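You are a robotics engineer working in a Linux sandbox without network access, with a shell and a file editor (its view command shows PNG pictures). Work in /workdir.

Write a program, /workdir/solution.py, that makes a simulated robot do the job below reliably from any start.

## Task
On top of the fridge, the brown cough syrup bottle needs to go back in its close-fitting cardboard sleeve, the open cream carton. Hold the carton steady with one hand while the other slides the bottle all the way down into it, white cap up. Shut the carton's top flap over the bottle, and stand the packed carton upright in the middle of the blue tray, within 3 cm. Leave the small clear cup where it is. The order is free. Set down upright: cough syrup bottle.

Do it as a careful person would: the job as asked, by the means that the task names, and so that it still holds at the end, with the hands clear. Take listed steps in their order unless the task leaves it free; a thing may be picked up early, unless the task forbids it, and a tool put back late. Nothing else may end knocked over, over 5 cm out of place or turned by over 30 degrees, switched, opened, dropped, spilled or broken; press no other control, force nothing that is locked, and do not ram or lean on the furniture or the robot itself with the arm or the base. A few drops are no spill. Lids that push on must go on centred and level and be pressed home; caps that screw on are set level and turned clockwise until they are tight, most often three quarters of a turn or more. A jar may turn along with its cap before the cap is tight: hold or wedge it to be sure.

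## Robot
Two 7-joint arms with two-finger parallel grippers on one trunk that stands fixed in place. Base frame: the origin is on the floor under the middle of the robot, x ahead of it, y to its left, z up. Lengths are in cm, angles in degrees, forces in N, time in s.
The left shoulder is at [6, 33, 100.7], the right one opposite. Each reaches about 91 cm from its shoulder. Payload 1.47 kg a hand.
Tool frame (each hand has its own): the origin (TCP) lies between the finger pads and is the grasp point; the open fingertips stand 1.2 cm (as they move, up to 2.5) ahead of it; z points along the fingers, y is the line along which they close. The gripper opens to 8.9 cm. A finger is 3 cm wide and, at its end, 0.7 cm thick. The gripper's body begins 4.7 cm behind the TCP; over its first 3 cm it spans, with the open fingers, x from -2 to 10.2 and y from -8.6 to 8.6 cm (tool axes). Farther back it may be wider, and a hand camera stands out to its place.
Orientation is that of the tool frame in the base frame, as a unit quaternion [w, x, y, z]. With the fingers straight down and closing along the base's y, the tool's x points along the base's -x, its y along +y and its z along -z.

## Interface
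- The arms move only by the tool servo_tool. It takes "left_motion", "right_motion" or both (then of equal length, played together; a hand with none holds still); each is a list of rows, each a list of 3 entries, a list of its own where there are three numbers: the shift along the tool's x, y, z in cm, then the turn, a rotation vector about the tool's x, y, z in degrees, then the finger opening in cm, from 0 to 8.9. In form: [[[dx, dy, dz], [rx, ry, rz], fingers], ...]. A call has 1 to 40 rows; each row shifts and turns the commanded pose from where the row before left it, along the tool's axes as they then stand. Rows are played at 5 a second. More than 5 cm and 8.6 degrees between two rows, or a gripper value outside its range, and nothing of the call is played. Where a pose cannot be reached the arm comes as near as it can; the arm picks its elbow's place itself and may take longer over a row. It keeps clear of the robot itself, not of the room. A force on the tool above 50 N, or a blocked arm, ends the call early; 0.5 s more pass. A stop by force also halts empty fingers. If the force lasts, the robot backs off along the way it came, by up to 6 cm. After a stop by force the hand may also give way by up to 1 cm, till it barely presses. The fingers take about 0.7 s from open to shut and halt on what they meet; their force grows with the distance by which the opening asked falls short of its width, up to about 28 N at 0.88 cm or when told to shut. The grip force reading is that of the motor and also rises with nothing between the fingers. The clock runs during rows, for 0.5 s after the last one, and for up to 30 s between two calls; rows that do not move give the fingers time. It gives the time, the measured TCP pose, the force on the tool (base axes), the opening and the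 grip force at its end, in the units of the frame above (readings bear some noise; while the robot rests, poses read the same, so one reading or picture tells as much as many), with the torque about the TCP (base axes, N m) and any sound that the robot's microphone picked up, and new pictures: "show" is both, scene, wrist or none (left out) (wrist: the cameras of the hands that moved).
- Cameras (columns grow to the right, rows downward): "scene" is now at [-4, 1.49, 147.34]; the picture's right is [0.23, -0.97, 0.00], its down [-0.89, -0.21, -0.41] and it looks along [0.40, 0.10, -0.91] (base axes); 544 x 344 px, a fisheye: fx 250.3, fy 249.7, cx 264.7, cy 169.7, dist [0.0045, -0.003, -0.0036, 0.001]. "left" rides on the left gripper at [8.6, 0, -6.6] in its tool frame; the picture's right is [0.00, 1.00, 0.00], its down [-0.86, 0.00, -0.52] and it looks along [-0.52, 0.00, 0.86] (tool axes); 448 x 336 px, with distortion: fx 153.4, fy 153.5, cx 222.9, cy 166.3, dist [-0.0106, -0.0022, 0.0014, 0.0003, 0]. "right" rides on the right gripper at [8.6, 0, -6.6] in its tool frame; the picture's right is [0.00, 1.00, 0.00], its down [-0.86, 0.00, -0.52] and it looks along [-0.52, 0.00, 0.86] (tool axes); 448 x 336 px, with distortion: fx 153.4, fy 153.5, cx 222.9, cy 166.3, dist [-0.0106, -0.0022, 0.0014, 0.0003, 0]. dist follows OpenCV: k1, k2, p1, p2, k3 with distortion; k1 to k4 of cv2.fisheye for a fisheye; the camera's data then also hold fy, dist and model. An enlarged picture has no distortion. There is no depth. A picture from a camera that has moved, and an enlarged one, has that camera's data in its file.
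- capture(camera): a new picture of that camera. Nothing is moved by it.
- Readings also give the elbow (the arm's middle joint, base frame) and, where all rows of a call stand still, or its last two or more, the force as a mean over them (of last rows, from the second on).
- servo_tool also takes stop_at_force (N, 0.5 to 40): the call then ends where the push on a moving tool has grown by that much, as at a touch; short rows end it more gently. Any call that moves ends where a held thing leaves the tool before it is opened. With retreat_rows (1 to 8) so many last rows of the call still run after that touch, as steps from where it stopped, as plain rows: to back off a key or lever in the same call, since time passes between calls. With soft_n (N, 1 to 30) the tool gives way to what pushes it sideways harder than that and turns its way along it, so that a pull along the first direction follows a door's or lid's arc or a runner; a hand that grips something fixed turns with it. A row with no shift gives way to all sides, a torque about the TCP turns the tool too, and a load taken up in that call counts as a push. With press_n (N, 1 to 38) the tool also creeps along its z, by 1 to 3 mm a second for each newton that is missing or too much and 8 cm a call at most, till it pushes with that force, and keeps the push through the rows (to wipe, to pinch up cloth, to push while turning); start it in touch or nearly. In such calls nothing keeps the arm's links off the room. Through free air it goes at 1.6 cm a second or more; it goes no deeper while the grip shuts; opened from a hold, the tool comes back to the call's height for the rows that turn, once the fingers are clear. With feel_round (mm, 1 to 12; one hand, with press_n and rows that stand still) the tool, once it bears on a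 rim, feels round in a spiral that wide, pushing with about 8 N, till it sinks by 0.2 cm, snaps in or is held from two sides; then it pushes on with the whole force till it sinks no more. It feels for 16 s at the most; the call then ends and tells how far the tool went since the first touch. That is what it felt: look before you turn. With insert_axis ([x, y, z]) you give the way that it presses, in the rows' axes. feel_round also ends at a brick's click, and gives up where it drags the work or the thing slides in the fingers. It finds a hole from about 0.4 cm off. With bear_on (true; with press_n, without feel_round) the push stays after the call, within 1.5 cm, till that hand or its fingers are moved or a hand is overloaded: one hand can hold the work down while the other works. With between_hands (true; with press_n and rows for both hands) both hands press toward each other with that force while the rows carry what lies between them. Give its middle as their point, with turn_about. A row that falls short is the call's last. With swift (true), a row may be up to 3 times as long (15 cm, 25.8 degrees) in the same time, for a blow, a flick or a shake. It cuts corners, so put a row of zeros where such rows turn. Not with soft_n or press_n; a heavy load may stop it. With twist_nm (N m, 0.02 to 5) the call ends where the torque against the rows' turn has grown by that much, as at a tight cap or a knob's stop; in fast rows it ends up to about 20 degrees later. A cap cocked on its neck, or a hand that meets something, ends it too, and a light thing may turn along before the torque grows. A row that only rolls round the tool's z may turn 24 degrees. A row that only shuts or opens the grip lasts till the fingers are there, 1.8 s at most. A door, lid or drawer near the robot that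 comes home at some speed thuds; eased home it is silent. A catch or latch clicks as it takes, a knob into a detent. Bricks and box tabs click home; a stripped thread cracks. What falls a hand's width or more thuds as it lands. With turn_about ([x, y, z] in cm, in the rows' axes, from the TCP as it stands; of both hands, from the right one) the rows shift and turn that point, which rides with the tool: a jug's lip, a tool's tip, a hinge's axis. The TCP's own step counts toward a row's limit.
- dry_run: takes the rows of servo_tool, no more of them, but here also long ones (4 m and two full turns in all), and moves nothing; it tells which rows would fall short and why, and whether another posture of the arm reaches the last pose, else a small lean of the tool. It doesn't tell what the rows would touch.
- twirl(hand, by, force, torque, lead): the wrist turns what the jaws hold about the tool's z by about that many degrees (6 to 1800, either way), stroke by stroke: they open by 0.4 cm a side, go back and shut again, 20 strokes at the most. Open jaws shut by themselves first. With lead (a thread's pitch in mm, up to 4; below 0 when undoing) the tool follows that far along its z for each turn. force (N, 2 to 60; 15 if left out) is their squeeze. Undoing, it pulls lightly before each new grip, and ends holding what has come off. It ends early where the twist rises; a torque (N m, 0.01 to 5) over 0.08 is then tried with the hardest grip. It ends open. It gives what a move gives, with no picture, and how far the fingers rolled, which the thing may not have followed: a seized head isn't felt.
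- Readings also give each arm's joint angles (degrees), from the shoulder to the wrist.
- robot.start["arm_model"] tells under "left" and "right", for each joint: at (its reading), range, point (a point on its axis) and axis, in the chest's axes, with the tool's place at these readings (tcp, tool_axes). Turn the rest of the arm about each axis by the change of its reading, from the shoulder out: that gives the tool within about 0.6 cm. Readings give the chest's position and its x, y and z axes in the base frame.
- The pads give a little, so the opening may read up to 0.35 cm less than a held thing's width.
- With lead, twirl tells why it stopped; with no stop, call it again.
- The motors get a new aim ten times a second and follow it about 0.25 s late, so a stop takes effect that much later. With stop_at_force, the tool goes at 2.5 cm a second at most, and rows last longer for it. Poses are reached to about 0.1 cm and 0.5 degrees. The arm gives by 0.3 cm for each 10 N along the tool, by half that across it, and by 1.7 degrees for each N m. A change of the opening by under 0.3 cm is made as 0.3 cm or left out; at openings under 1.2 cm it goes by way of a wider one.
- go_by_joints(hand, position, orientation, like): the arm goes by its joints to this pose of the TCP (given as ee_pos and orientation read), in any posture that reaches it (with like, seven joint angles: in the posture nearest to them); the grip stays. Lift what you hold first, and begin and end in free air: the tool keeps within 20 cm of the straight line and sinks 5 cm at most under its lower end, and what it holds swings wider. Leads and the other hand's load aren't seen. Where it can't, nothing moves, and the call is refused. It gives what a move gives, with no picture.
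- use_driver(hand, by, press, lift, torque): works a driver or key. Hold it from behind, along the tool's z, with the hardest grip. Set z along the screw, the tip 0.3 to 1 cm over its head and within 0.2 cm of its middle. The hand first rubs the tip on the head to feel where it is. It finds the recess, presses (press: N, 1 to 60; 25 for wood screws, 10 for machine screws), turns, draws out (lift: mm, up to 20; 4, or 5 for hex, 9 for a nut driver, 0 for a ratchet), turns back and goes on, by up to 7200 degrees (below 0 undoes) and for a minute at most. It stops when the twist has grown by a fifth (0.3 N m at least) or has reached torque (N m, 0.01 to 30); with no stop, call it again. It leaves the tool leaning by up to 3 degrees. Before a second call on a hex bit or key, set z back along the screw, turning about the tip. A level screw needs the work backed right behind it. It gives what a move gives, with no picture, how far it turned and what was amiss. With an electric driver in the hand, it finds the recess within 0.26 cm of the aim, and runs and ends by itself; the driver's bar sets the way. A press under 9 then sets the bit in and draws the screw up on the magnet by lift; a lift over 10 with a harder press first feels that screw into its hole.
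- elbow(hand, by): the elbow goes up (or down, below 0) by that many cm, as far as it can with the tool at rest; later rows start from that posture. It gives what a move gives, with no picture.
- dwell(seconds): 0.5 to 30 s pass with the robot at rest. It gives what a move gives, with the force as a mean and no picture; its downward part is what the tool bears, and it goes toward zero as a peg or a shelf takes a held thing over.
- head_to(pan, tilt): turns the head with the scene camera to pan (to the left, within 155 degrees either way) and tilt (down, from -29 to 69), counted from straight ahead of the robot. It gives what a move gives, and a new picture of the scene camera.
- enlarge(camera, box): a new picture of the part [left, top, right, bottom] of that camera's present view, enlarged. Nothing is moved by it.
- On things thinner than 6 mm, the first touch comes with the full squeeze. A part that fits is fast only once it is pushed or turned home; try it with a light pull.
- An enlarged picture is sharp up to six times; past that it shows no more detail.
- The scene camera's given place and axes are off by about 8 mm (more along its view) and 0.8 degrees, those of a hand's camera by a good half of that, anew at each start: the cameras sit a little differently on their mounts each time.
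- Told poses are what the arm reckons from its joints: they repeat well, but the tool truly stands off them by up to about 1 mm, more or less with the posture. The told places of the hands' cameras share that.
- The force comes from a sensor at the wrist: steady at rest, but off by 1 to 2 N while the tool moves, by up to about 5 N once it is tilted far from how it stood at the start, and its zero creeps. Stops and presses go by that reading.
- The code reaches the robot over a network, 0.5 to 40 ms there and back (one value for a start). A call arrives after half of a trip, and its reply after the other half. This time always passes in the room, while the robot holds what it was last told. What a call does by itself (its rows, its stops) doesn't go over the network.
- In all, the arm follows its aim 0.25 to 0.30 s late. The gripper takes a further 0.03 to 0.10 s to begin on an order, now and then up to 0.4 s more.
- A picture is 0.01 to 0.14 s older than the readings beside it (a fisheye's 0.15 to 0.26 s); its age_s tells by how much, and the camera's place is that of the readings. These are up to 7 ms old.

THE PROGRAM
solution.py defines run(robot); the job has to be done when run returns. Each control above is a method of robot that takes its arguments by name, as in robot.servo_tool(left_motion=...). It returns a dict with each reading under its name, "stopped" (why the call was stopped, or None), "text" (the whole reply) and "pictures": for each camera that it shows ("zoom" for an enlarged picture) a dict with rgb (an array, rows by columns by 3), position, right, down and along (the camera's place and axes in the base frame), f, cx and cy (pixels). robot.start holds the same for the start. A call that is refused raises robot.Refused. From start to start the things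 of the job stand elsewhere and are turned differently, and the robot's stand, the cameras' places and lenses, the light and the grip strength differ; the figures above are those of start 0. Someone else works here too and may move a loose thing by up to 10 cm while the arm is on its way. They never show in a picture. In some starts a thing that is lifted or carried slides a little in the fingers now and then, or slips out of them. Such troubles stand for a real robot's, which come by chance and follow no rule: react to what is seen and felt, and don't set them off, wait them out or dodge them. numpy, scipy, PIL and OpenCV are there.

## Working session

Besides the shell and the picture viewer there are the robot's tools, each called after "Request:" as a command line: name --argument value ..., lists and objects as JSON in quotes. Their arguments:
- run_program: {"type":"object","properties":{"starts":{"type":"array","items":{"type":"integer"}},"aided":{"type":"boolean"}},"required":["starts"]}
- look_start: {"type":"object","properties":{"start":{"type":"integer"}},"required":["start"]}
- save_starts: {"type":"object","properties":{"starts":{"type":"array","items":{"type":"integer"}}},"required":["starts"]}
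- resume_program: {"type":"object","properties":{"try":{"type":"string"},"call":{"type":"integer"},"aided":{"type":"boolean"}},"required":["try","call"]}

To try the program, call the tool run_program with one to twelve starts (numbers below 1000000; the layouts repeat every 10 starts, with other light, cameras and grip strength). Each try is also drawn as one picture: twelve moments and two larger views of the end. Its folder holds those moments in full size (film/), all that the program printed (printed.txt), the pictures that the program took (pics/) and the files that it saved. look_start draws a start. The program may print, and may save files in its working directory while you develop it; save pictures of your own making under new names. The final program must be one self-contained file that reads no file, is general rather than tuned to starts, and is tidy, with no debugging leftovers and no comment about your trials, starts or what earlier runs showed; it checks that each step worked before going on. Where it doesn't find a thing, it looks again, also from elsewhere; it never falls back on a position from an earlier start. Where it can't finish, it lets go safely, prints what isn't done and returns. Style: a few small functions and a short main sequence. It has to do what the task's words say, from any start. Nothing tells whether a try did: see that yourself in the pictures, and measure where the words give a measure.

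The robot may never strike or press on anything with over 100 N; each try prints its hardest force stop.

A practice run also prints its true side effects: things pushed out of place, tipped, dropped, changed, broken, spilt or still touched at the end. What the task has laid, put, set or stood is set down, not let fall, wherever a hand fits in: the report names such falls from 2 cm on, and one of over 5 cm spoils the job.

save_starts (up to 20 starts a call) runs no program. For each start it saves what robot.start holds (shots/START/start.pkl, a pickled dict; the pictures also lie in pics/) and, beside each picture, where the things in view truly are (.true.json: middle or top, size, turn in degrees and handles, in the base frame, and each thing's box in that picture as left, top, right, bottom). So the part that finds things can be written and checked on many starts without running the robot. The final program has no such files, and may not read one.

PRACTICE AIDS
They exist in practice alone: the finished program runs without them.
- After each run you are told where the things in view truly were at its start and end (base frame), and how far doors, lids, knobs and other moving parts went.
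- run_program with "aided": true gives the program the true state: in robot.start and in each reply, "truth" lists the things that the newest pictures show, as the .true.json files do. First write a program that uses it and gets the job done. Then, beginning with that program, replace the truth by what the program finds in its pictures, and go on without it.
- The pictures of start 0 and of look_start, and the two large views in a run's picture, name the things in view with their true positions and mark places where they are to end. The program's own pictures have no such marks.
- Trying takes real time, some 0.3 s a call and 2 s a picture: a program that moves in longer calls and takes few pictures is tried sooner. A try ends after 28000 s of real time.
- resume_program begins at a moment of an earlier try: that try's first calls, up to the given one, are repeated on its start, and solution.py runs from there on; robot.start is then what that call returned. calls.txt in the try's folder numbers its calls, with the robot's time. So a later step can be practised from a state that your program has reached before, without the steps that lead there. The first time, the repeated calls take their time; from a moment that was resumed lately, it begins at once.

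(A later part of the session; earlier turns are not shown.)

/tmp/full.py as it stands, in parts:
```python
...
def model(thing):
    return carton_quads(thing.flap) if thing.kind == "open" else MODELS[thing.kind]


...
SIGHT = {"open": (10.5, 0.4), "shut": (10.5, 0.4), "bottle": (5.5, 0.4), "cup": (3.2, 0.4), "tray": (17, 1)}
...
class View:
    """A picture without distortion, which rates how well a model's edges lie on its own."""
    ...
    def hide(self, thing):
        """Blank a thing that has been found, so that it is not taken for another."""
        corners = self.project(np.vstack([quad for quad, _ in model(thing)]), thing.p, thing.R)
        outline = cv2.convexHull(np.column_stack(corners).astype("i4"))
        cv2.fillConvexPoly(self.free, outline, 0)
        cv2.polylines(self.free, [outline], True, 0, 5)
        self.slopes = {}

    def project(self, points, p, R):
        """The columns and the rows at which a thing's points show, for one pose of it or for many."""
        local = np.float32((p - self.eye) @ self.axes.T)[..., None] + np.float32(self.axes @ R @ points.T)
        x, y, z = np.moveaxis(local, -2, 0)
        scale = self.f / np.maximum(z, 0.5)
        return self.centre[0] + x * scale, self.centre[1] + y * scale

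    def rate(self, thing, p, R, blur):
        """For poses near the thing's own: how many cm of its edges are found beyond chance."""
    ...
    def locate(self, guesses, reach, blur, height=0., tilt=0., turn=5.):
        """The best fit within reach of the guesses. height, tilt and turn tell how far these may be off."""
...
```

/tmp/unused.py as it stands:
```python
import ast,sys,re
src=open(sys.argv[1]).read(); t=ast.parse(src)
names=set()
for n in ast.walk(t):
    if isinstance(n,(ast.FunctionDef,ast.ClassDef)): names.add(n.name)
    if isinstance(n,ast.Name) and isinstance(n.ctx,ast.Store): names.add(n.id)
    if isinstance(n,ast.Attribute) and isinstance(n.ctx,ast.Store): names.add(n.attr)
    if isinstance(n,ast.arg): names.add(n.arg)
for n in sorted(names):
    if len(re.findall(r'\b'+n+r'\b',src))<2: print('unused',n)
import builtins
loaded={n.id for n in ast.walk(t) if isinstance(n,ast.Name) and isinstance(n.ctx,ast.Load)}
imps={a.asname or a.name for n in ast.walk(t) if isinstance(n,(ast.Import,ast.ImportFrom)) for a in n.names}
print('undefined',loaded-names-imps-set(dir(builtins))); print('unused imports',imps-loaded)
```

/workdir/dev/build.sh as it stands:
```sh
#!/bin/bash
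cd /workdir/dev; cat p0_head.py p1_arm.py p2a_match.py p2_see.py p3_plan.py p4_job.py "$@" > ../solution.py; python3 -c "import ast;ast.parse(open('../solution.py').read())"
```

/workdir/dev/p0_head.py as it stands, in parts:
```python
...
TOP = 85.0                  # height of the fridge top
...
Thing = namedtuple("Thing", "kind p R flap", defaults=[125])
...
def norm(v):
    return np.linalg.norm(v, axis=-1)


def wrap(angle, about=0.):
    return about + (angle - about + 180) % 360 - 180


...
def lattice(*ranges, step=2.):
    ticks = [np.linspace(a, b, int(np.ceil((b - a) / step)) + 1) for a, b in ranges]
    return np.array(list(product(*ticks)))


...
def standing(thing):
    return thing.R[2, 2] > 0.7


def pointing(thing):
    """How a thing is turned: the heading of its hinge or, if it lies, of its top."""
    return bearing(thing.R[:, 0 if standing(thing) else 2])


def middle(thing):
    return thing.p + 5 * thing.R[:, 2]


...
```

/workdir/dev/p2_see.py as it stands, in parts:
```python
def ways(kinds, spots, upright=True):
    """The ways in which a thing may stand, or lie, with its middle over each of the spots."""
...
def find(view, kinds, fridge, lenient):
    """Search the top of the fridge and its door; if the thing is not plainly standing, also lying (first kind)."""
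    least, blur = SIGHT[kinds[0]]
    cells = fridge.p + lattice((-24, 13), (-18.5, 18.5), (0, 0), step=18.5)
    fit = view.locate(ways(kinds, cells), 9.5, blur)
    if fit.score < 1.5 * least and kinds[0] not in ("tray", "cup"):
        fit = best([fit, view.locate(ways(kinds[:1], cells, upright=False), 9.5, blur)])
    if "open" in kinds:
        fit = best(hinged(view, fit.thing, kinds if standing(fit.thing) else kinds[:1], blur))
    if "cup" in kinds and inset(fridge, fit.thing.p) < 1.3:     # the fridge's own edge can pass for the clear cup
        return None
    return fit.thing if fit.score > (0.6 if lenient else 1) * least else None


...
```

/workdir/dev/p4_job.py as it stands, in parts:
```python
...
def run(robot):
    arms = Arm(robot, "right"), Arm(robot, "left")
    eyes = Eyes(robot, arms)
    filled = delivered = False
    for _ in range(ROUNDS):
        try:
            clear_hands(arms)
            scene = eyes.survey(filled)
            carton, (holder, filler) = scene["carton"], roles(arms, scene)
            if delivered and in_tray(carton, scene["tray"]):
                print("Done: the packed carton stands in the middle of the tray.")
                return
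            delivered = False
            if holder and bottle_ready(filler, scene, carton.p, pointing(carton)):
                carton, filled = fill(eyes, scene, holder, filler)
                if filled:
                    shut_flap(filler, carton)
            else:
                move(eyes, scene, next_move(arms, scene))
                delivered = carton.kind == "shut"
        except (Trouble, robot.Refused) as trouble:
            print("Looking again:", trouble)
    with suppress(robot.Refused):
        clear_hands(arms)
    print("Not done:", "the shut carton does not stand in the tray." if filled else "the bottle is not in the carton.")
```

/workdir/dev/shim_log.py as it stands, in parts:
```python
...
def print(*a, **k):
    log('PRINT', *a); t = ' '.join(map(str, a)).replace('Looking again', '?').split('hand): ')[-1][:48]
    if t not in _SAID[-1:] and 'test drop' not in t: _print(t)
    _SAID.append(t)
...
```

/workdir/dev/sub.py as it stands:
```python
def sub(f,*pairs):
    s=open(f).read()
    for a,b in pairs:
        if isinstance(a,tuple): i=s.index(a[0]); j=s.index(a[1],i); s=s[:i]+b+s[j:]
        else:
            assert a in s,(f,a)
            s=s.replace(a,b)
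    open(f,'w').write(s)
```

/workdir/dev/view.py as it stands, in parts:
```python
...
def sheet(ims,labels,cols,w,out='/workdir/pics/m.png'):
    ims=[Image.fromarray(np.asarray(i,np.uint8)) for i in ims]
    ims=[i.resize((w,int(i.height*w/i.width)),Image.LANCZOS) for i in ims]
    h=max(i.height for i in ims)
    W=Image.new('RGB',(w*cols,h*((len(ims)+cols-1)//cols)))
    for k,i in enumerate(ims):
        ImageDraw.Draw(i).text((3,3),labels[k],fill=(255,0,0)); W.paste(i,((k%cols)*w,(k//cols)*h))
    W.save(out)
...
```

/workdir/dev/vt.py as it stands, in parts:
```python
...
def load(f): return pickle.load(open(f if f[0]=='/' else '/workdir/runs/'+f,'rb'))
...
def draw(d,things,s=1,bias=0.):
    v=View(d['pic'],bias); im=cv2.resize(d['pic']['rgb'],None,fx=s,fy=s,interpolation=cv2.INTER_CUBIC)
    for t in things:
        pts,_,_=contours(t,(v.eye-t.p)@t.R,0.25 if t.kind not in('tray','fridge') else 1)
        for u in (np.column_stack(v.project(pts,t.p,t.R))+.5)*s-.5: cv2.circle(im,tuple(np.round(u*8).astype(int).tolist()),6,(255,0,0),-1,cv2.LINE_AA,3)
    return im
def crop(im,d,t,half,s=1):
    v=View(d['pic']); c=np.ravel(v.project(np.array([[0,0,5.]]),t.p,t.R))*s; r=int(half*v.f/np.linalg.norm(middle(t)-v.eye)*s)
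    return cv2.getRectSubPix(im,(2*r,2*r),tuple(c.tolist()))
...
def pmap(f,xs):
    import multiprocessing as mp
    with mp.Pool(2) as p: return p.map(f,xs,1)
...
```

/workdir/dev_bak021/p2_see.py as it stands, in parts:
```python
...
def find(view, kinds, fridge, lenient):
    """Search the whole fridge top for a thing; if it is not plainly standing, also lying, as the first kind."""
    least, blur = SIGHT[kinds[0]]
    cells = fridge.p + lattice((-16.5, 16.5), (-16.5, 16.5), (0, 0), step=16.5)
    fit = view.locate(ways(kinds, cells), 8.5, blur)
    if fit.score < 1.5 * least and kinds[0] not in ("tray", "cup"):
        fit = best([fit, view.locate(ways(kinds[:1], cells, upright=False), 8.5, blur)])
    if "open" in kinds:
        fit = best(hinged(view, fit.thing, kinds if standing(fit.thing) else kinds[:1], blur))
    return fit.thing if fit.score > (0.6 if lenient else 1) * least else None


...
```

```bash
cd /workdir/dev; cat > t24.py <<'EOF'
from vt import *
W=float(sys.argv[1])
def blank(v,fr):
    if not W: return
    px=int(round(W*v.f/np.linalg.norm(fr.p-v.eye)))
    for quad,_ in model(fr):
        cv2.polylines(v.free,[np.column_stack(v.project(quad,fr.p,fr.R)).round().astype('i4')],True,0,px)
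    v.slopes={}
def one(a):
    f,order=a; d=load(f); v=View(d['pic'])
    fr=v.locate([Thing("fridge", np.array([x, 0, TOP]), np.eye(3)) for x in (56, 66, 76)],9,.7,turn=1.5).thing
    blank(v,fr); out=[]; cells = fr.p + lattice((-24, 13), (-18.5, 18.5), (0, 0), step=18.5)
    def raw(kind,up): return v.locate(ways([kind],cells,up),9.5,SIGHT[kind][1])
    def s(fit): return f"{fit.thing.kind[0]}{fit.score:.1f}({middle(fit.thing)[0]-fr.p[0]:.0f},{middle(fit.thing)[1]-fr.p[1]:.0f}{'' if standing(fit.thing) else 'L'})"
    for kind in order:
        fit=raw(kind,True); out.append(s(fit))
        if kind in('open','shut','bottle') and '024' in f: out.append(s(raw(kind,False)))
        v.hide(fit.thing)
    if '024' not in f:
        out.append('| false')
        for kind in order:
            if kind!='tray': out.append(s(raw(kind,True)))
            if kind in('open','shut','bottle'): out.append(s(raw(kind,False)))
    return f[14:25],' '.join(out)
J=[]
for r in sorted(glob.glob('/workdir/runs/023_*'))[:10:eval(sys.argv[2])]:
    z=sorted(glob.glob(r+'/z*_scene.pkl')); J+=[(z[0],['open','bottle','tray','cup']),(z[-1],['shut','tray','cup'])]
J.sort(key=lambda j:j[1])
J+=[(sorted(glob.glob(f'/workdir/runs/024_start{k}/z*_scene.pkl'))[-1],['shut']) for k in (3,4,8,9)]
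for r in pmap(one,J): print(*r)
EOF
timeout 280 python3 t24.py 0 2; echo; timeout 280 python3 t24.py 1.6 2
```

```text
023_start60 o15.5(-5,-24) b14.9(-22,22) t27.1(-6,-1) c2.1(19,-27) | false o4.7(12,29) o2.9(-24,-19L) b-1.3(3,26) b3.9(-31,-21L) c1.9(8,28)
023_start62 o19.9(-23,-21) b12.0(-3,6) t39.5(10,-18) c8.4(-14,6) | false o5.7(13,29) o3.9(-33,19L) b0.6(5,27) b3.6(-31,-21L) c2.0(8,28)
023_start64 o17.8(-12,-23) b11.8(-24,-2) t26.6(9,8) c7.3(-12,20) | false o6.0(7,27) o4.0(16,-19L) b0.2(11,-28) b5.4(-31,-22L) c2.7(20,-27)
023_start66 o24.4(-11,-12) b10.3(-16,24) t31.5(9,-4) c8.7(-14,15) | false o4.8(-24,-26) o3.2(-24,21L) b1.0(13,-29) b4.1(-31,-22L) c2.5(21,-29)
023_start68 o19.6(-19,-11) b13.6(-24,16) t38.6(8,6) c7.3(-14,11) | false o2.6(8,28) o3.4(-21,23L) b1.4(14,-29) b3.2(-31,-21L) c2.2(22,-28)
023_start60 s22.1(-6,-2) t25.4(-6,-2) c5.4(-14,24) | false s3.6(14,29) s4.3(-21,-23L) c2.6(13,28)
023_start62 s24.5(10,-18) t38.2(10,-18) c8.3(-15,6) | false s-0.4(-4,29) s4.8(-33,-0L) c1.7(16,-4)
023_start64 s19.5(10,7) t21.7(9,7) c7.4(-12,19) | false s3.9(7,27) s6.0(-33,-21L) c3.1(20,-28)
023_start66 s22.4(10,-4) t30.1(9,-4) c8.8(-14,15) | false s3.6(14,29) s4.5(-21,-23L) c3.1(20,-29)
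023_start68 s21.7(9,6) t38.7(8,6) c7.7(-14,11) | false s4.5(11,29) s5.5(-21,23L) c2.0(22,-28)
024_start3/ s3.3(10,28) s7.7(-34,-21L)
024_start4/ s9.5(10,7) s14.1(14,7L)
024_start8/ s8.0(-1,0) s6.6(17,22L)
024_start9/ s1.1(11,29) s9.5(6,-13L)

023_start60 o8.7(-5,-24) b10.9(-22,22) t27.1(-6,-1) c2.0(19,-27) | false o4.0(11,28) o4.6(15,30L) b-0.8(12,29) b2.1(-20,-27L) c1.3(-33,-26)
023_start62 o11.7(-23,-21) b12.0(-3,6) t35.8(9,-18) c8.4(-14,6) | false o3.8(13,29) o5.7(16,30L) b-1.7(9,-4) b0.9(-29,-27L) c1.7(16,-4)
023_start64 o10.4(-12,-23) b11.8(-24,-2) t14.2(9,8) c7.3(-12,20) | false o5.8(7,27) o4.5(9,28L) b-1.3(12,-28) b0.7(8,-27L) c1.3(20,-27)
023_start66 o24.4(-11,-12) b7.0(-16,24) t8.2(9,-4) c8.7(-14,15) | false o3.0(17,30) o7.7(16,30L) b-0.4(13,29) b-1.5(23,25L) c0.6(20,-28)
023_start68 o19.6(-19,-11) b13.2(-24,16) t35.0(8,6) c7.3(-14,11) | false o4.0(11,29) o3.3(8,28L) b-0.5(14,-29) b-1.6(22,26L) c0.8(5,27)
023_start60 s22.1(-6,-2) t25.4(-6,-2) c3.3(-14,24) | false s3.1(13,28) s5.3(20,31L) c0.8(8,27)
023_start62 s17.0(10,-18) t35.5(9,-18) c8.3(-15,6) | false s3.0(14,30) s3.9(15,-1L) c1.7(16,-4)
023_start64 s11.2(10,7) t15.1(9,7) c7.4(-12,19) | false s3.1(9,27) s4.7(11,28L) c1.1(-11,-32)
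023_start66 s13.0(10,-4) t12.3(10,-4) c8.8(-14,15) | false s2.5(16,29) s2.8(13,28L) c0.7(-6,-31)
023_start68 s15.7(9,6) t34.9(8,6) c7.7(-14,11) | false s3.1(12,29) s3.9(6,24L) c1.4(16,-7)
024_start3/ s3.1(10,28) s2.0(-3,9L)
024_start4/ s6.9(11,7) s11.0(14,7L)
024_start8/ s8.0(-1,0) s5.0(6,24L)
024_start9/ s2.0(-0,-2) s9.5(6,-13L)
```

```bash
cd /workdir/dev; cat > t25.py <<'EOF'
from vt import *
ims=[];labs=[]
for k in (9,3,4,8):
    f=sorted(glob.glob(f'/workdir/runs/024_start{k}/z*_scene.pkl'))[-1]; d=load(f); ims.append(d['pic']['rgb']); labs.append(str(k)+str(d['pic']['rgb'].shape))
sheet(ims,labs,2,520)
EOF
python3 t25.py; sed -n '/DROP/,$p' /workdir/runs/024_start9/log.txt | grep "find\|SCENE\|hinged" | head -22 | cut -c1-110
```

```text
   z174 find open(86.5,30.6,-164) 2.8 
   z174 find shut(80.7,-10.6,-86 LYING) 8.7 
   z174 hinged shut(80.7,-10.7,-86 LYING) 8.9 
   z174 hinged shut(80.7,-10.6,-86 LYING) 9.0 
   z174 hinged shut(80.7,-10.9,-86 LYING) 4.8 
   z174 hinged shut(80.7,-10.7,-86 LYING) 2.1 
   z174 find tray(82.0,-2.4,5) 28.9 
   z174 find cup(66.3,22.1,-3) 8.1 
   z177 find open(44.1,-7.4,1) 7.3 
   z177 find shut(43.7,24.3,-90 LYING) 13.8 
   z177 hinged shut(43.7,24.3,-90 LYING) 13.7 
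   z177 hinged shut(43.7,24.3,-90 LYING) 12.2 
   z177 hinged shut(43.7,24.3,-90 LYING) 5.4 
   z177 hinged shut(43.7,24.3,-91 LYING) 9.5 
SCENE fridge(74.8,2.4,1) tray(82.0,-2.5,5) cup(66.3,22.0,-3) shut(43.7,24.3,-90 LYING) {'scene': array([0.57, 
   z190 find open(85.9,31.2,108) 4.7 
   z190 find shut(80.7,-10.7,-86 LYING) 9.6 
   z190 hinged shut(80.7,-10.8,-86 LYING) 9.2 
   z190 hinged shut(80.7,-10.8,-86 LYING) 9.1 
   z190 hinged shut(80.7,-11.0,-86 LYING) 5.0 
   z190 hinged shut(80.7,-10.8,-86 LYING) 2.6 
   z190 find tray(82.0,-2.5,-176) 29.7 
```

View /workdir/pics/m.png

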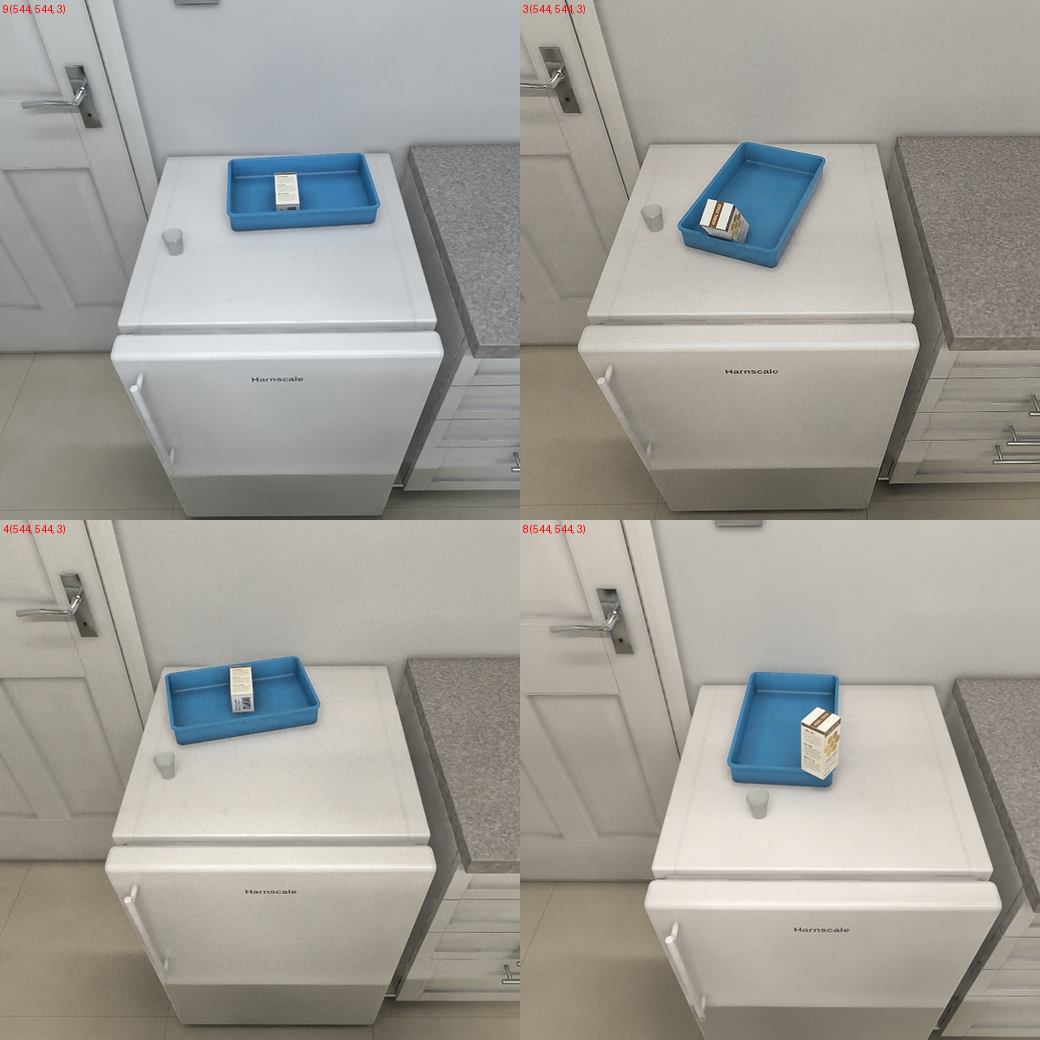

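```bash
cd /workdir/dev; cat > t26.py <<'EOF'
from vt import *
ims=[];labs=[]
for k,c in ((9,(79.8,0.4)),(4,(87.6,9.1))):
  fs=sorted(glob.glob(f'/workdir/runs/024_start{k}/z*_scene.pkl')); fh=[f for f in sorted(glob.glob(f'/workdir/runs/024_start{k}/z*_left.pkl')) if f>fs[-2]][:1]
  for f in fs[-1:]+fh:
    d=load(f); v=View(d['pic'])
    G=[g for g in ways(['shut'],[np.array([*c,TOP])],False) if abs(wrap(pointing(g)))<16]
    rough=max((v.rate(g,g.p+lattice((-3,3),(-3,3),(0,0),step=.6),g.R,.4).max()) for g in G)
    fit=v.locate(G,3,.4); print(k,f[-12:],round(rough,1),round(fit.score,1),middle(fit.thing),pointing(fit.thing))
    ims.append(crop(draw(d,[fit.thing],4),d,fit.thing,10,4)); labs.append(f'{k} {fit.score:.1f}')
sheet(ims,labs,3,340)
EOF
python3 t26.py
```

```text
9 59_scene.pkl 5.5 9.6 [78.46 -1.26 87.35] 2.084999138481493
9 246_left.pkl 6.1 7.1 [81.81 -0.31 87.35] -0.1462107933845674
4 47_scene.pkl 9.5 14.4 [89.07  8.84 87.35] 5.529825729111409
```

View /workdir/pics/m.png

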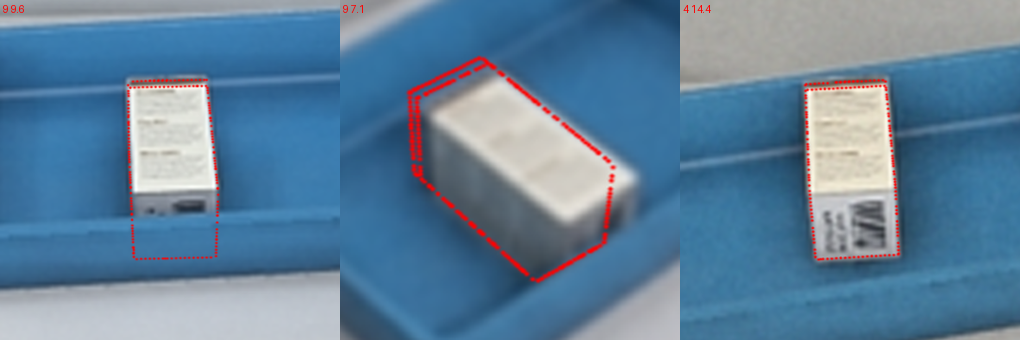

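```bash
cd /workdir/dev; cat > /tmp/ed.py <<'EOF'
from sub import sub
sub('p2_see.py',
('''    """Search the top of the fridge and its door; if the thing is not plainly standing, also lying (first kind)."""''',
 '''    """Search the whole fridge top for a thing; if it is not plainly standing, also lying, as the first kind."""'''),
("""    cells = fridge.p + lattice((-24, 13), (-18.5, 18.5), (0, 0), step=18.5)
""","""    front = -24 if "bottle" in kinds else -17       # the bottle can roll onto the door
    cells = fridge.p + lattice((front, 13), (-18.5, 18.5), (0, 0), step=18.5)
"""))
sub('p4_job.py',
("""    print("Not done:", "the shut carton does not stand in the tray." if filled else "the bottle is not in the carton.")
""","""    if not filled:
        print("Not done: the bottle is not in the carton.")
    print("Not done: the carton is not standing shut in the middle of the tray.")
"""))
EOF
PYTHONPATH=. python3 /tmp/ed.py; ./build.sh; cp -r /workdir/dev /workdir/dev_bak025; cp ../solution.py /workdir/dev_bak025/final.py
awk 'length>120{print FNR": "length}' ../solution.py; python3 /tmp/unused.py ../solution.py; wc ../solution.py; grep -n "open(\|pickle\|truth\|print(" ../solution.py; grep -n "#" ../solution.py | grep -v -- "-----" | cut -c1-140
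```

```text
unused run
undefined {'trouble'}
unused imports set()
 1007  6517 49583 ../solution.py
991:                print("Done: the packed carton stands in the middle of the tray.")
1002:            print("Looking again:", trouble)
1006:        print("Not done: the bottle is not in the carton.")
1007:    print("Not done: the carton is not standing shut in the middle of the tray.")
16:TOP = 85.0                  # height of the fridge top
17:FRIDGE = (26.5, 27.4)       # half its depth and width
18:TRAY = (9.8, 15.3)          # half the tray's width and length
19:HALF, RIM = 2.35, 10.7      # carton: half its width, its height
20:RADIUS, TALL = 1.9, 9.9     # bottle: radius, height with the cap
21:CAP = 1.44                  # radius of the cap
22:PINCH = 1.1                 # how far down the cap the fingertips reach
23:TIP = 2.45                  # nearly shut fingertips stand this far ahead of the TCP
24:SAFE = TOP + 22             # empty hands travel at this height
25:WIDE = 7.6                  # finger opening on the way to a thing
26:NEVER = 100                 # the cost of what cannot be done
30:# kind is "bottle", "open" or "shut" (the carton), "tray", "cup" or "fridge". p is the middle of
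31:# its foot, R its axes: z to its top, x to the carton's hinge. flap is the open flap's angle.
34:Plan = namedtuple("Plan", "name arm grip way end")    # a move: the poses at which it grips, passes and ends
133:        self.trail = []     # the poses passed since the fingers closed on a load
134:        self.tried = []     # the grips it has gone for
230:# Colours as (lightness, yellowness): logarithms against the white of the fridge top.
281:    "fridge": [(rectangle(*FRIDGE), WHITE), (rectangle(2.4, 27) - [FRIDGE[0] + 3.9, 0, 0], WHITE)],    # top, door
327:# For each kind: the least score that counts as a find, and the blur (cm) of the search.
437:    front = -24 if "bottle" in kinds else -17       # the bottle can roll onto the door
444:    if "cup" in kinds and inset(fridge, fit.thing.p) < 1.3:     # the fridge's own edge can pass for the clear cup
455:        self.last_seen = {}     # the cup, for when it is hidden
456:        self.close_up = {}      # what a hand's camera has seen better than the head's
457:        self.missed = set()     # what the last survey did not find, and may be half hidden
544:# Solid parts as boxes, (middle, half sizes) in the thing's own axes.
554:    "fridge": [((FRIDGE[0] + 22, 0, 0), (20, 90, 90)), ((0, -FRIDGE[1] - 32, 0), (36, 30, 5))],  # wall, counter
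556:# A hand as slabs of points: ranges along its x, y (mirrored) and z.
560:# Grips on a standing thing, best first: places (height, way past its axis) and leans.
561:# At a lean between those given, the hand's camera would see only the bottle's cap.
565:# Grips that keep a thing lying: the way along it, and the lean.
```

Request:
run_program --starts '[72,73,74,75,76,77,78,79,80,81]'

```text
start 72: the program ran to its end; ended at 201 s after 118 calls; force stops 0; side effects: none; picture: runs/025_start72/film.png
truly, at the start (base frame, cm): cough syrup bottle middle [62.3, 7.9, 89.8], turned -168.0 degrees; opened cough syrup carton middle [40.6, -19.8, 90.3], turned -159.0 degrees; opened cough syrup carton top [40.6, -19.8, 85.3], turned -159.0 degrees; cough syrup carton flap middle [42.0, -23.3, 97.6], turned to 125.0 degrees (shut 0.0, open 170.0); blue stock tray top [74.4, -16.8, 85.3], turned -87.0 degrees; lid middle [62.3, 7.9, 94.2], turned -168.0 degrees; dosing cup middle [50.0, 7.4, 87.1], turned -180.0 degrees
truly, at the end (base frame, cm): cough syrup bottle middle [74.5, -16.6, 90.6], turned -132.0 degrees; opened cough syrup carton middle [74.6, -16.7, 90.7], turned -78.0 degrees; opened cough syrup carton top [74.6, -16.7, 85.7], turned -78.0 degrees; cough syrup carton flap middle [74.6, -16.7, 96.2], turned to -0.0 degrees (shut 0.0, open 170.0); blue stock tray top [74.4, -16.8, 85.3], turned -87.0 degrees
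truly, parts that move: cough syrup carton flap turns from 0 (shut) to 170 (open) degrees: 125 at the start, -0 to 125.6 on the way, -0 at the end; light switch rocker turns from -7 (shut) to 7 (open) degrees: 7 at the start, 7 to 7 on the way, 7 at the end
Done: the packed carton stands in the middle of the tray.

start 73: the program ran to its end; ended at 206 s after 118 calls; force stops 0; side effects: none; picture: runs/025_start73/film.png
truly, at the start (base frame, cm): cough syrup bottle middle [63.3, 26.4, 89.8], turned 177.0 degrees; opened cough syrup carton middle [57.4, -12.3, 90.3], turned -63.0 degrees; opened cough syrup carton top [57.4, -12.3, 85.3], turned -63.0 degrees; cough syrup carton flap middle [60.7, -10.5, 97.6], turned to 125.0 degrees (shut 0.0, open 170.0); blue stock tray top [75.4, 6.9, 85.3], turned 70.0 degrees; lid middle [63.3, 26.4, 94.2], turned 177.0 degrees
truly, at the end (base frame, cm): cough syrup bottle middle [75.5, 7.0, 90.6], turned -170.0 degrees; opened cough syrup carton middle [75.6, 7.0, 90.7], turned -60.0 degrees; opened cough syrup carton top [75.6, 7.0, 85.7], turned -60.0 degrees; cough syrup carton flap middle [75.6, 7.0, 96.2], turned to -0.0 degrees (shut 0.0, open 170.0); blue stock tray top [75.4, 6.9, 85.3], turned 70.0 degrees
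truly, parts that move: cough syrup carton flap turns from 0 (shut) to 170 (open) degrees: 125 at the start, -0 to 125.6 on the way, -0 at the end; light switch rocker turns from -7 (shut) to 7 (open) degrees: 7 at the start, 7 to 7 on the way, 7 at the end
Done: the packed carton stands in the middle of the tray.

start 74: the program ran to its end; ended at 249 s after 141 calls; force stops 0; side effects: none; picture: runs/025_start74/film.png
truly, at the start (base frame, cm): cough syrup bottle middle [50.5, -0.2, 89.8], turned -32.0 degrees; opened cough syrup carton middle [61.6, -22.0, 90.3], turned 92.0 degrees; opened cough syrup carton top [61.6, -22.0, 85.3], turned 92.0 degrees; cough syrup carton flap middle [57.9, -22.1, 97.6], turned to 125.0 degrees (shut 0.0, open 170.0); blue stock tray top [83.4, 9.2, 85.3], turned -166.0 degrees; lid middle [50.5, -0.2, 94.2], turned -32.0 degrees
truly, at the end (base frame, cm): opened cough syrup carton middle [83.6, 9.2, 90.7], turned -17.0 degrees; opened cough syrup carton top [83.6, 9.2, 85.7], turned -17.0 degrees; cough syrup carton flap middle [83.6, 9.2, 96.2], turned to -0.0 degrees (shut 0.0, open 170.0); blue stock tray top [83.4, 9.2, 85.3], turned -166.0 degrees
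truly, parts that move: cough syrup carton flap turns from 0 (shut) to 170 (open) degrees: 125 at the start, -0 to 125.6 on the way, -0 at the end; top supply chest drawer slides from 0 (shut) to 445 (open) mm: 0 at the start, 0 to 0 on the way, 0 at the end; light switch rocker turns from -7 (shut) to 7 (open) degrees: 7 at the start, 7 to 7 on the way, 7 at the end; door lever turns from 0 (shut) to 40 (open) degrees: -0 at the start, -0 to -0 on the way, -0 at the end
Done: the packed carton stands in the middle of the tray.

start 75: the program ran to its end; ended at 279 s after 157 calls; force stops 0; side effects: none; picture: runs/025_start75/film.png
truly, at the start (base frame, cm): cough syrup bottle middle [61.0, 20.9, 89.8], turned 6.0 degrees; opened cough syrup carton middle [42.2, -16.6, 90.3], turned 155.0 degrees; opened cough syrup carton top [42.2, -16.6, 85.3], turned 155.0 degrees; cough syrup carton flap middle [40.6, -20.0, 97.6], turned to 125.0 degrees (shut 0.0, open 170.0); blue stock tray top [61.9, -8.3, 85.3], turned -11.0 degrees; lid middle [61.0, 20.9, 94.2], turned 6.0 degrees; dosing cup middle [51.9, 22.0, 87.1], turned -180.0 degrees; blue stock tray middle [61.9, -8.3, 87.5], turned -11.0 degrees
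truly, at the end (base frame, cm): opened cough syrup carton middle [62.0, -8.4, 90.7], turned -126.0 degrees; opened cough syrup carton top [62.0, -8.4, 85.7], turned -126.0 degrees; cough syrup carton flap middle [62.0, -8.4, 96.2], turned to -0.0 degrees (shut 0.0, open 170.0); blue stock tray top [61.9, -8.3, 85.3], turned -11.0 degrees; dosing cup middle [51.9, 22.0, 87.1], turned -180.0 degrees
truly, parts that move: cough syrup carton flap turns from 0 (shut) to 170 (open) degrees: 125 at the start, -0 to 125.6 on the way, -0 at the end; light switch rocker turns from -7 (shut) to 7 (open) degrees: 7 at the start, 7 to 7 on the way, 7 at the end; door lever turns from 0 (shut) to 40 (open) degrees: -0 at the start, -0 to -0 on the way, -0 at the end
Looking again: stopped in row 14 (right hand): the held thing left the tool; the commanded pose is now the measured one
Looking again: stopped in row 11 (right hand): the held thing left the tool; the commanded pose is now the measured one
Done: the packed carton stands in the middle of the tray.

start 76: the program ran to its end; ended at 315 s after 181 calls; force stops 0; side effects: none; picture: runs/025_start76/film.png
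truly, at the start (base frame, cm): cough syrup bottle middle [47.8, 25.4, 89.8], turned 146.0 degrees; opened cough syrup carton middle [52.8, -10.0, 90.3], turned -89.0 degrees; opened cough syrup carton top [52.8, -10.0, 85.3], turned -89.0 degrees; cough syrup carton flap middle [56.6, -9.9, 97.6], turned to 125.0 degrees (shut 0.0, open 170.0); blue stock tray top [72.8, -2.4, 85.3], turned 1.0 degrees; lid middle [47.8, 25.4, 94.2], turned 146.0 degrees; dosing cup middle [50.0, 16.4, 87.1], turned -180.0 degrees
truly, at the end (base frame, cm): opened cough syrup carton middle [73.0, -2.0, 90.7], turned -67.0 degrees; opened cough syrup carton top [73.0, -2.0, 85.7], turned -67.0 degrees; cough syrup carton flap middle [73.0, -2.0, 96.2], turned to -0.0 degrees (shut 0.0, open 170.0); blue stock tray top [72.8, -2.4, 85.3], turned 1.0 degrees; dosing cup middle [50.0, 16.4, 87.1], turned -180.0 degrees
truly, parts that move: cough syrup carton flap turns from 0 (shut) to 170 (open) degrees: 125 at the start, -0 to 125.8 on the way, -0 at the end; light switch rocker turns from -7 (shut) to 7 (open) degrees: 7 at the start, 7 to 7 on the way, 7 at the end
Looking again: stopped in row 7 (left hand): the held thing left the tool; the commanded pose is now the measured one
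Done: the packed carton stands in the middle of the tray.

start 77: the program ran to its end; ended at 253 s after 138 calls; force stops 0; side effects: none; picture: runs/025_start77/film.png
truly, at the start (base frame, cm): cough syrup bottle middle [49.2, -2.7, 89.8], turned -83.0 degrees; opened cough syrup carton middle [70.7, -17.9, 90.3], turned 27.0 degrees; opened cough syrup carton top [70.7, -17.9, 85.3], turned 27.0 degrees; cough syrup carton flap middle [69.0, -14.5, 97.6], turned to 125.0 degrees (shut 0.0, open 170.0); blue stock tray top [80.4, 2.0, 85.3], turned -180.0 degrees; lid middle [49.2, -2.7, 94.2], turned -83.0 degrees
truly, at the end (base frame, cm): opened cough syrup carton middle [80.8, 2.1, 90.7], turned -22.0 degrees; opened cough syrup carton top [80.8, 2.1, 85.7], turned -22.0 degrees; cough syrup carton flap middle [80.8, 2.1, 96.2], turned to -0.0 degrees (shut 0.0, open 170.0); blue stock tray top [80.4, 2.0, 85.3], turned -180.0 degrees
truly, parts that move: cough syrup carton flap turns from 0 (shut) to 170 (open) degrees: 125 at the start, -0 to 125.6 on the way, -0 at the end; top supply chest drawer slides from 0 (shut) to 445 (open) mm: 0 at the start, 0 to 0 on the way, 0 at the end; light switch rocker turns from -7 (shut) to 7 (open) degrees: 7 at the start, 7 to 7 on the way, 7 at the end
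Done: the packed carton stands in the middle of the tray.

start 78: the program ran to its end; ended at 248 s after 141 calls; force stops 0; side effects: none; picture: runs/025_start78/film.png
truly, at the start (base frame, cm): cough syrup bottle middle [45.1, 13.5, 89.8], turned -114.0 degrees; opened cough syrup carton middle [49.6, -13.8, 90.3], turned 126.0 degrees; opened cough syrup carton top [49.6, -13.8, 85.3], turned 126.0 degrees; cough syrup carton flap middle [46.6, -16.0, 97.6], turned to 125.0 degrees (shut 0.0, open 170.0); blue stock tray top [76.4, 3.1, 85.3], turned 86.0 degrees; lid middle [45.1, 13.5, 94.2], turned -114.0 degrees; dosing cup middle [55.0, 7.8, 87.1], turned -180.0 degrees
truly, at the end (base frame, cm): cough syrup bottle middle [76.6, 3.3, 90.6], turned -60.0 degrees; opened cough syrup carton middle [76.7, 3.3, 90.7], turned -63.0 degrees; opened cough syrup carton top [76.7, 3.3, 85.7], turned -63.0 degrees; cough syrup carton flap middle [76.7, 3.3, 96.2], turned to -0.0 degrees (shut 0.0, open 170.0); blue stock tray top [76.4, 3.1, 85.3], turned 86.0 degrees
truly, parts that move: cough syrup carton flap turns from 0 (shut) to 170 (open) degrees: 125 at the start, -0 to 129.2 on the way, -0 at the end; light switch rocker turns from -7 (shut) to 7 (open) degrees: 7 at the start, 7 to 7 on the way, 7 at the end
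Looking again: stopped in row 15 (right hand): the held thing left the tool; the commanded pose is now the measured one
Done: the packed carton stands in the middle of the tray.

start 79: the program ran to its end; ended at 254 s after 140 calls; force stops 0; side effects: none; picture: runs/025_start79/film.png
truly, at the start (base frame, cm): cough syrup bottle middle [83.7, 21.2, 89.8], turned -129.0 degrees; opened cough syrup carton middle [65.6, 10.9, 90.3], turned 54.0 degrees; opened cough syrup carton top [65.6, 10.9, 85.3], turned 54.0 degrees; cough syrup carton flap middle [62.6, 13.1, 97.6], turned to 125.0 degrees (shut 0.0, open 170.0); blue stock tray top [81.4, -2.9, 85.3], turned -176.0 degrees
truly, at the end (base frame, cm): cough syrup bottle middle [81.5, -2.6, 90.6], turned -78.0 degrees; opened cough syrup carton middle [81.6, -2.7, 90.7], turned -68.0 degrees; opened cough syrup carton top [81.6, -2.7, 85.7], turned -68.0 degrees; cough syrup carton flap middle [81.6, -2.7, 96.2], turned to -0.0 degrees (shut 0.0, open 170.0); blue stock tray top [81.4, -2.9, 85.3], turned -176.0 degrees
truly, parts that move: cough syrup carton flap turns from 0 (shut) to 170 (open) degrees: 125 at the start, -0 to 125.6 on the way, -0 at the end; light switch rocker turns from -7 (shut) to 7 (open) degrees: 7 at the start, 7 to 7 on the way, 7 at the end; door lever turns from 0 (shut) to 40 (open) degrees: -0 at the start, -0 to -0 on the way, -0 at the end
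Done: the packed carton stands in the middle of the tray.

start 80: the program ran to its end; ended at 204 s after 115 calls; force stops 0; side effects: none; picture: runs/025_start80/film.png
truly, at the start (base frame, cm): cough syrup bottle middle [47.6, 24.0, 89.8], turned 179.0 degrees; opened cough syrup carton middle [64.6, -22.9, 90.3], turned 29.0 degrees; opened cough syrup carton top [64.6, -22.9, 85.3], turned 29.0 degrees; cough syrup carton flap middle [62.8, -19.6, 97.6], turned to 125.0 degrees (shut 0.0, open 170.0); blue stock tray top [63.4, 0.6, 85.3], turned -33.0 degrees; lid middle [47.6, 24.0, 94.2], turned 179.0 degrees; dosing cup middle [55.0, 26.8, 87.1], turned -180.0 degrees; blue stock tray middle [63.4, 0.6, 87.5], turned -33.0 degrees
truly, at the end (base frame, cm): opened cough syrup carton middle [63.7, 0.5, 90.7], turned -30.0 degrees; opened cough syrup carton top [63.7, 0.5, 85.7], turned -30.0 degrees; cough syrup carton flap middle [63.7, 0.5, 96.2], turned to -0.0 degrees (shut 0.0, open 170.0); blue stock tray top [63.4, 0.6, 85.3], turned -33.0 degrees; dosing cup middle [55.0, 26.8, 87.1], turned -180.0 degrees
truly, parts that move: cough syrup carton flap turns from 0 (shut) to 170 (open) degrees: 125 at the start, -0 to 125.5 on the way, -0 at the end; top supply chest drawer slides from 0 (shut) to 445 (open) mm: 0 at the start, 0 to 0 on the way, 0 at the end; light switch rocker turns from -7 (shut) to 7 (open) degrees: 7 at the start, 7 to 7 on the way, 7 at the end
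Done: the packed carton stands in the middle of the tray.

start 81: the program ran to its end; ended at 226 s after 127 calls; force stops 0; side effects: none; picture: runs/025_start81/film.png
truly, at the start (base frame, cm): cough syrup bottle middle [51.7, 18.2, 89.8], turned -138.0 degrees; opened cough syrup carton middle [48.6, 5.4, 90.3], turned 96.0 degrees; opened cough syrup carton top [48.6, 5.4, 85.3], turned 96.0 degrees; cough syrup carton flap middle [44.9, 5.0, 97.6], turned to 125.0 degrees (shut 0.0, open 170.0); blue stock tray top [72.7, 16.5, 85.3], turned -74.0 degrees; lid middle [51.7, 18.2, 94.2], turned -138.0 degrees; dosing cup middle [50.0, 26.0, 87.1], turned -180.0 degrees
truly, at the end (base frame, cm): opened cough syrup carton middle [72.8, 16.6, 90.7], turned -14.0 degrees; opened cough syrup carton top [72.8, 16.6, 85.7], turned -14.0 degrees; cough syrup carton flap middle [72.8, 16.6, 96.2], turned to -0.0 degrees (shut 0.0, open 170.0); blue stock tray top [72.7, 16.5, 85.3], turned -74.0 degrees; dosing cup middle [50.0, 26.0, 87.1], turned -180.0 degrees
truly, parts that move: cough syrup carton flap turns from 0 (shut) to 170 (open) degrees: 125 at the start, -0 to 125.6 on the way, -0 at the end; light switch rocker turns from -7 (shut) to 7 (open) degrees: 7 at the start, 7 to 7 on the way, 7 at the end; door lever turns from 0 (shut) to 40 (open) degrees: -0 at the start, -0 to -0 on the way, -0 at the end
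Looking again: the flap is on another side than it seemed
Done: the packed carton stands in the middle of the tray.
```

```bash
cd /workdir/runs; cmp ../solution.py ../dev_bak025/final.py && echo same; ls 025_start75 025_start75/film | head -30; ls 025_start75/pics | tail -8; python3 - <<'EOF'
from PIL import Image, ImageDraw
import glob
W=Image.new('RGB',(5*290,2*290))
for i,k in enumerate(range(72,82)):
    fs=sorted(f for f in glob.glob(f'025_start{k}/pics/*.png') if 'zoom' in f)
    im=Image.open(fs[-1]).convert('RGB'); w,h=im.size
    im=im.crop((int(w*.12),int(h*.12),int(w*.88),int(h*.88))).resize((290,290)); ImageDraw.Draw(im).text((4,4),str(k),fill='red')
    W.paste(im,(i%5*290,i//5*290))
W.save('/workdir/pics/end.png')
EOF
```

```text
same
025_start75:
calls.txt
film
film.png
pics
printed.txt
solution.py

025_start75/film:
00_0s.png
01_16s.png
02_35s.png
03_55s.png
04_78s.png
05_96s.png
06_119s.png
07_142s.png
08_186s.png
09_219s.png
10_262s.png
11_279s.png
175_left.json
175_left.png
176_zoom.json
176_zoom.png
186_scene.json
186_scene.png
187_zoom.json
187_zoom.png
```

View /workdir/pics/end.png

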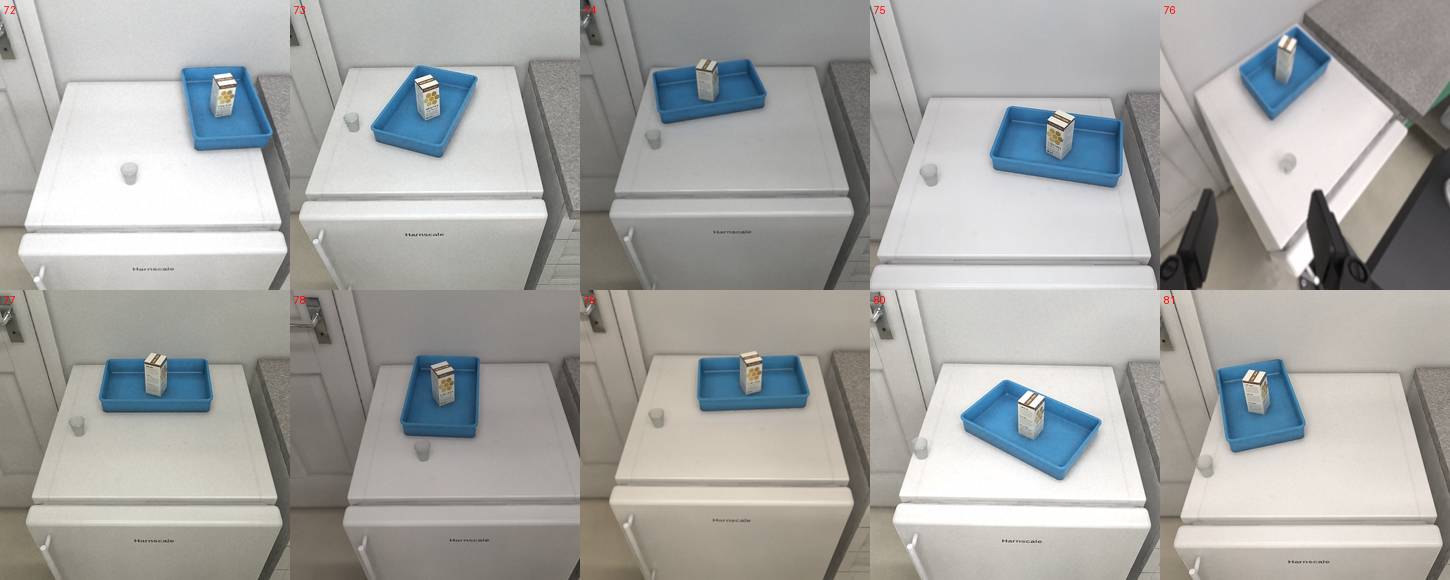

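```bash
cd /workdir/runs; python3 - <<'EOF'
from PIL import Image, ImageDraw
import glob, json, numpy as np
W=Image.new('RGB',(6*240,240))
for i,k in enumerate((74,75,76,77,80,81)):
    fs=[f for f in sorted(glob.glob(f'025_start{k}/pics/*_right.json')+glob.glob(f'025_start{k}/pics/*_left.json'))]
    low=[f for f in fs if (lambda j: j['position'][2]<101 and abs(j['along'][2]+0.78)<0.06)(json.load(open(f)))]
    f=low[-1]; im=Image.open(f[:-4]+'png').convert('RGB'); im=im.crop((84,0,364,280)).resize((240,240)); ImageDraw.Draw(im).text((4,4),f'{k} {f[-14:-5]}',fill='red')
    W.paste(im,(i*240,0))
W.save('/workdir/pics/ins.png')
EOF
python3 -c "
import numpy as np
c=[(74.6,-16.7,74.4,-16.8),(75.6,7,75.4,6.9),(83.6,9.2,83.4,9.2),(62,-8.4,61.9,-8.3),(73,-2,72.8,-2.4),(80.8,2.1,80.4,2),(76.7,3.3,76.4,3.1),(81.6,-2.7,81.4,-2.9),(63.7,.5,63.4,.6),(72.8,16.6,72.7,16.5)]
print([round(float(np.hypot(a-x,b-y)),2) for a,b,x,y in c])"
```

```text
[0.22, 0.22, 0.2, 0.14, 0.45, 0.41, 0.36, 0.28, 0.32, 0.14]
```

View /workdir/pics/ins.png

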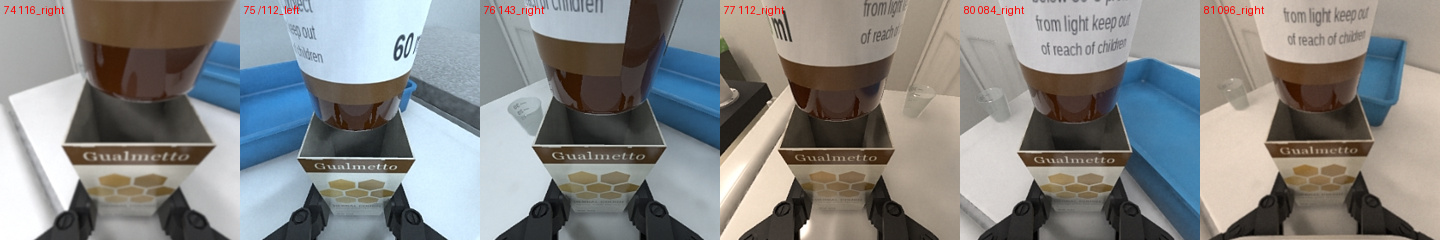

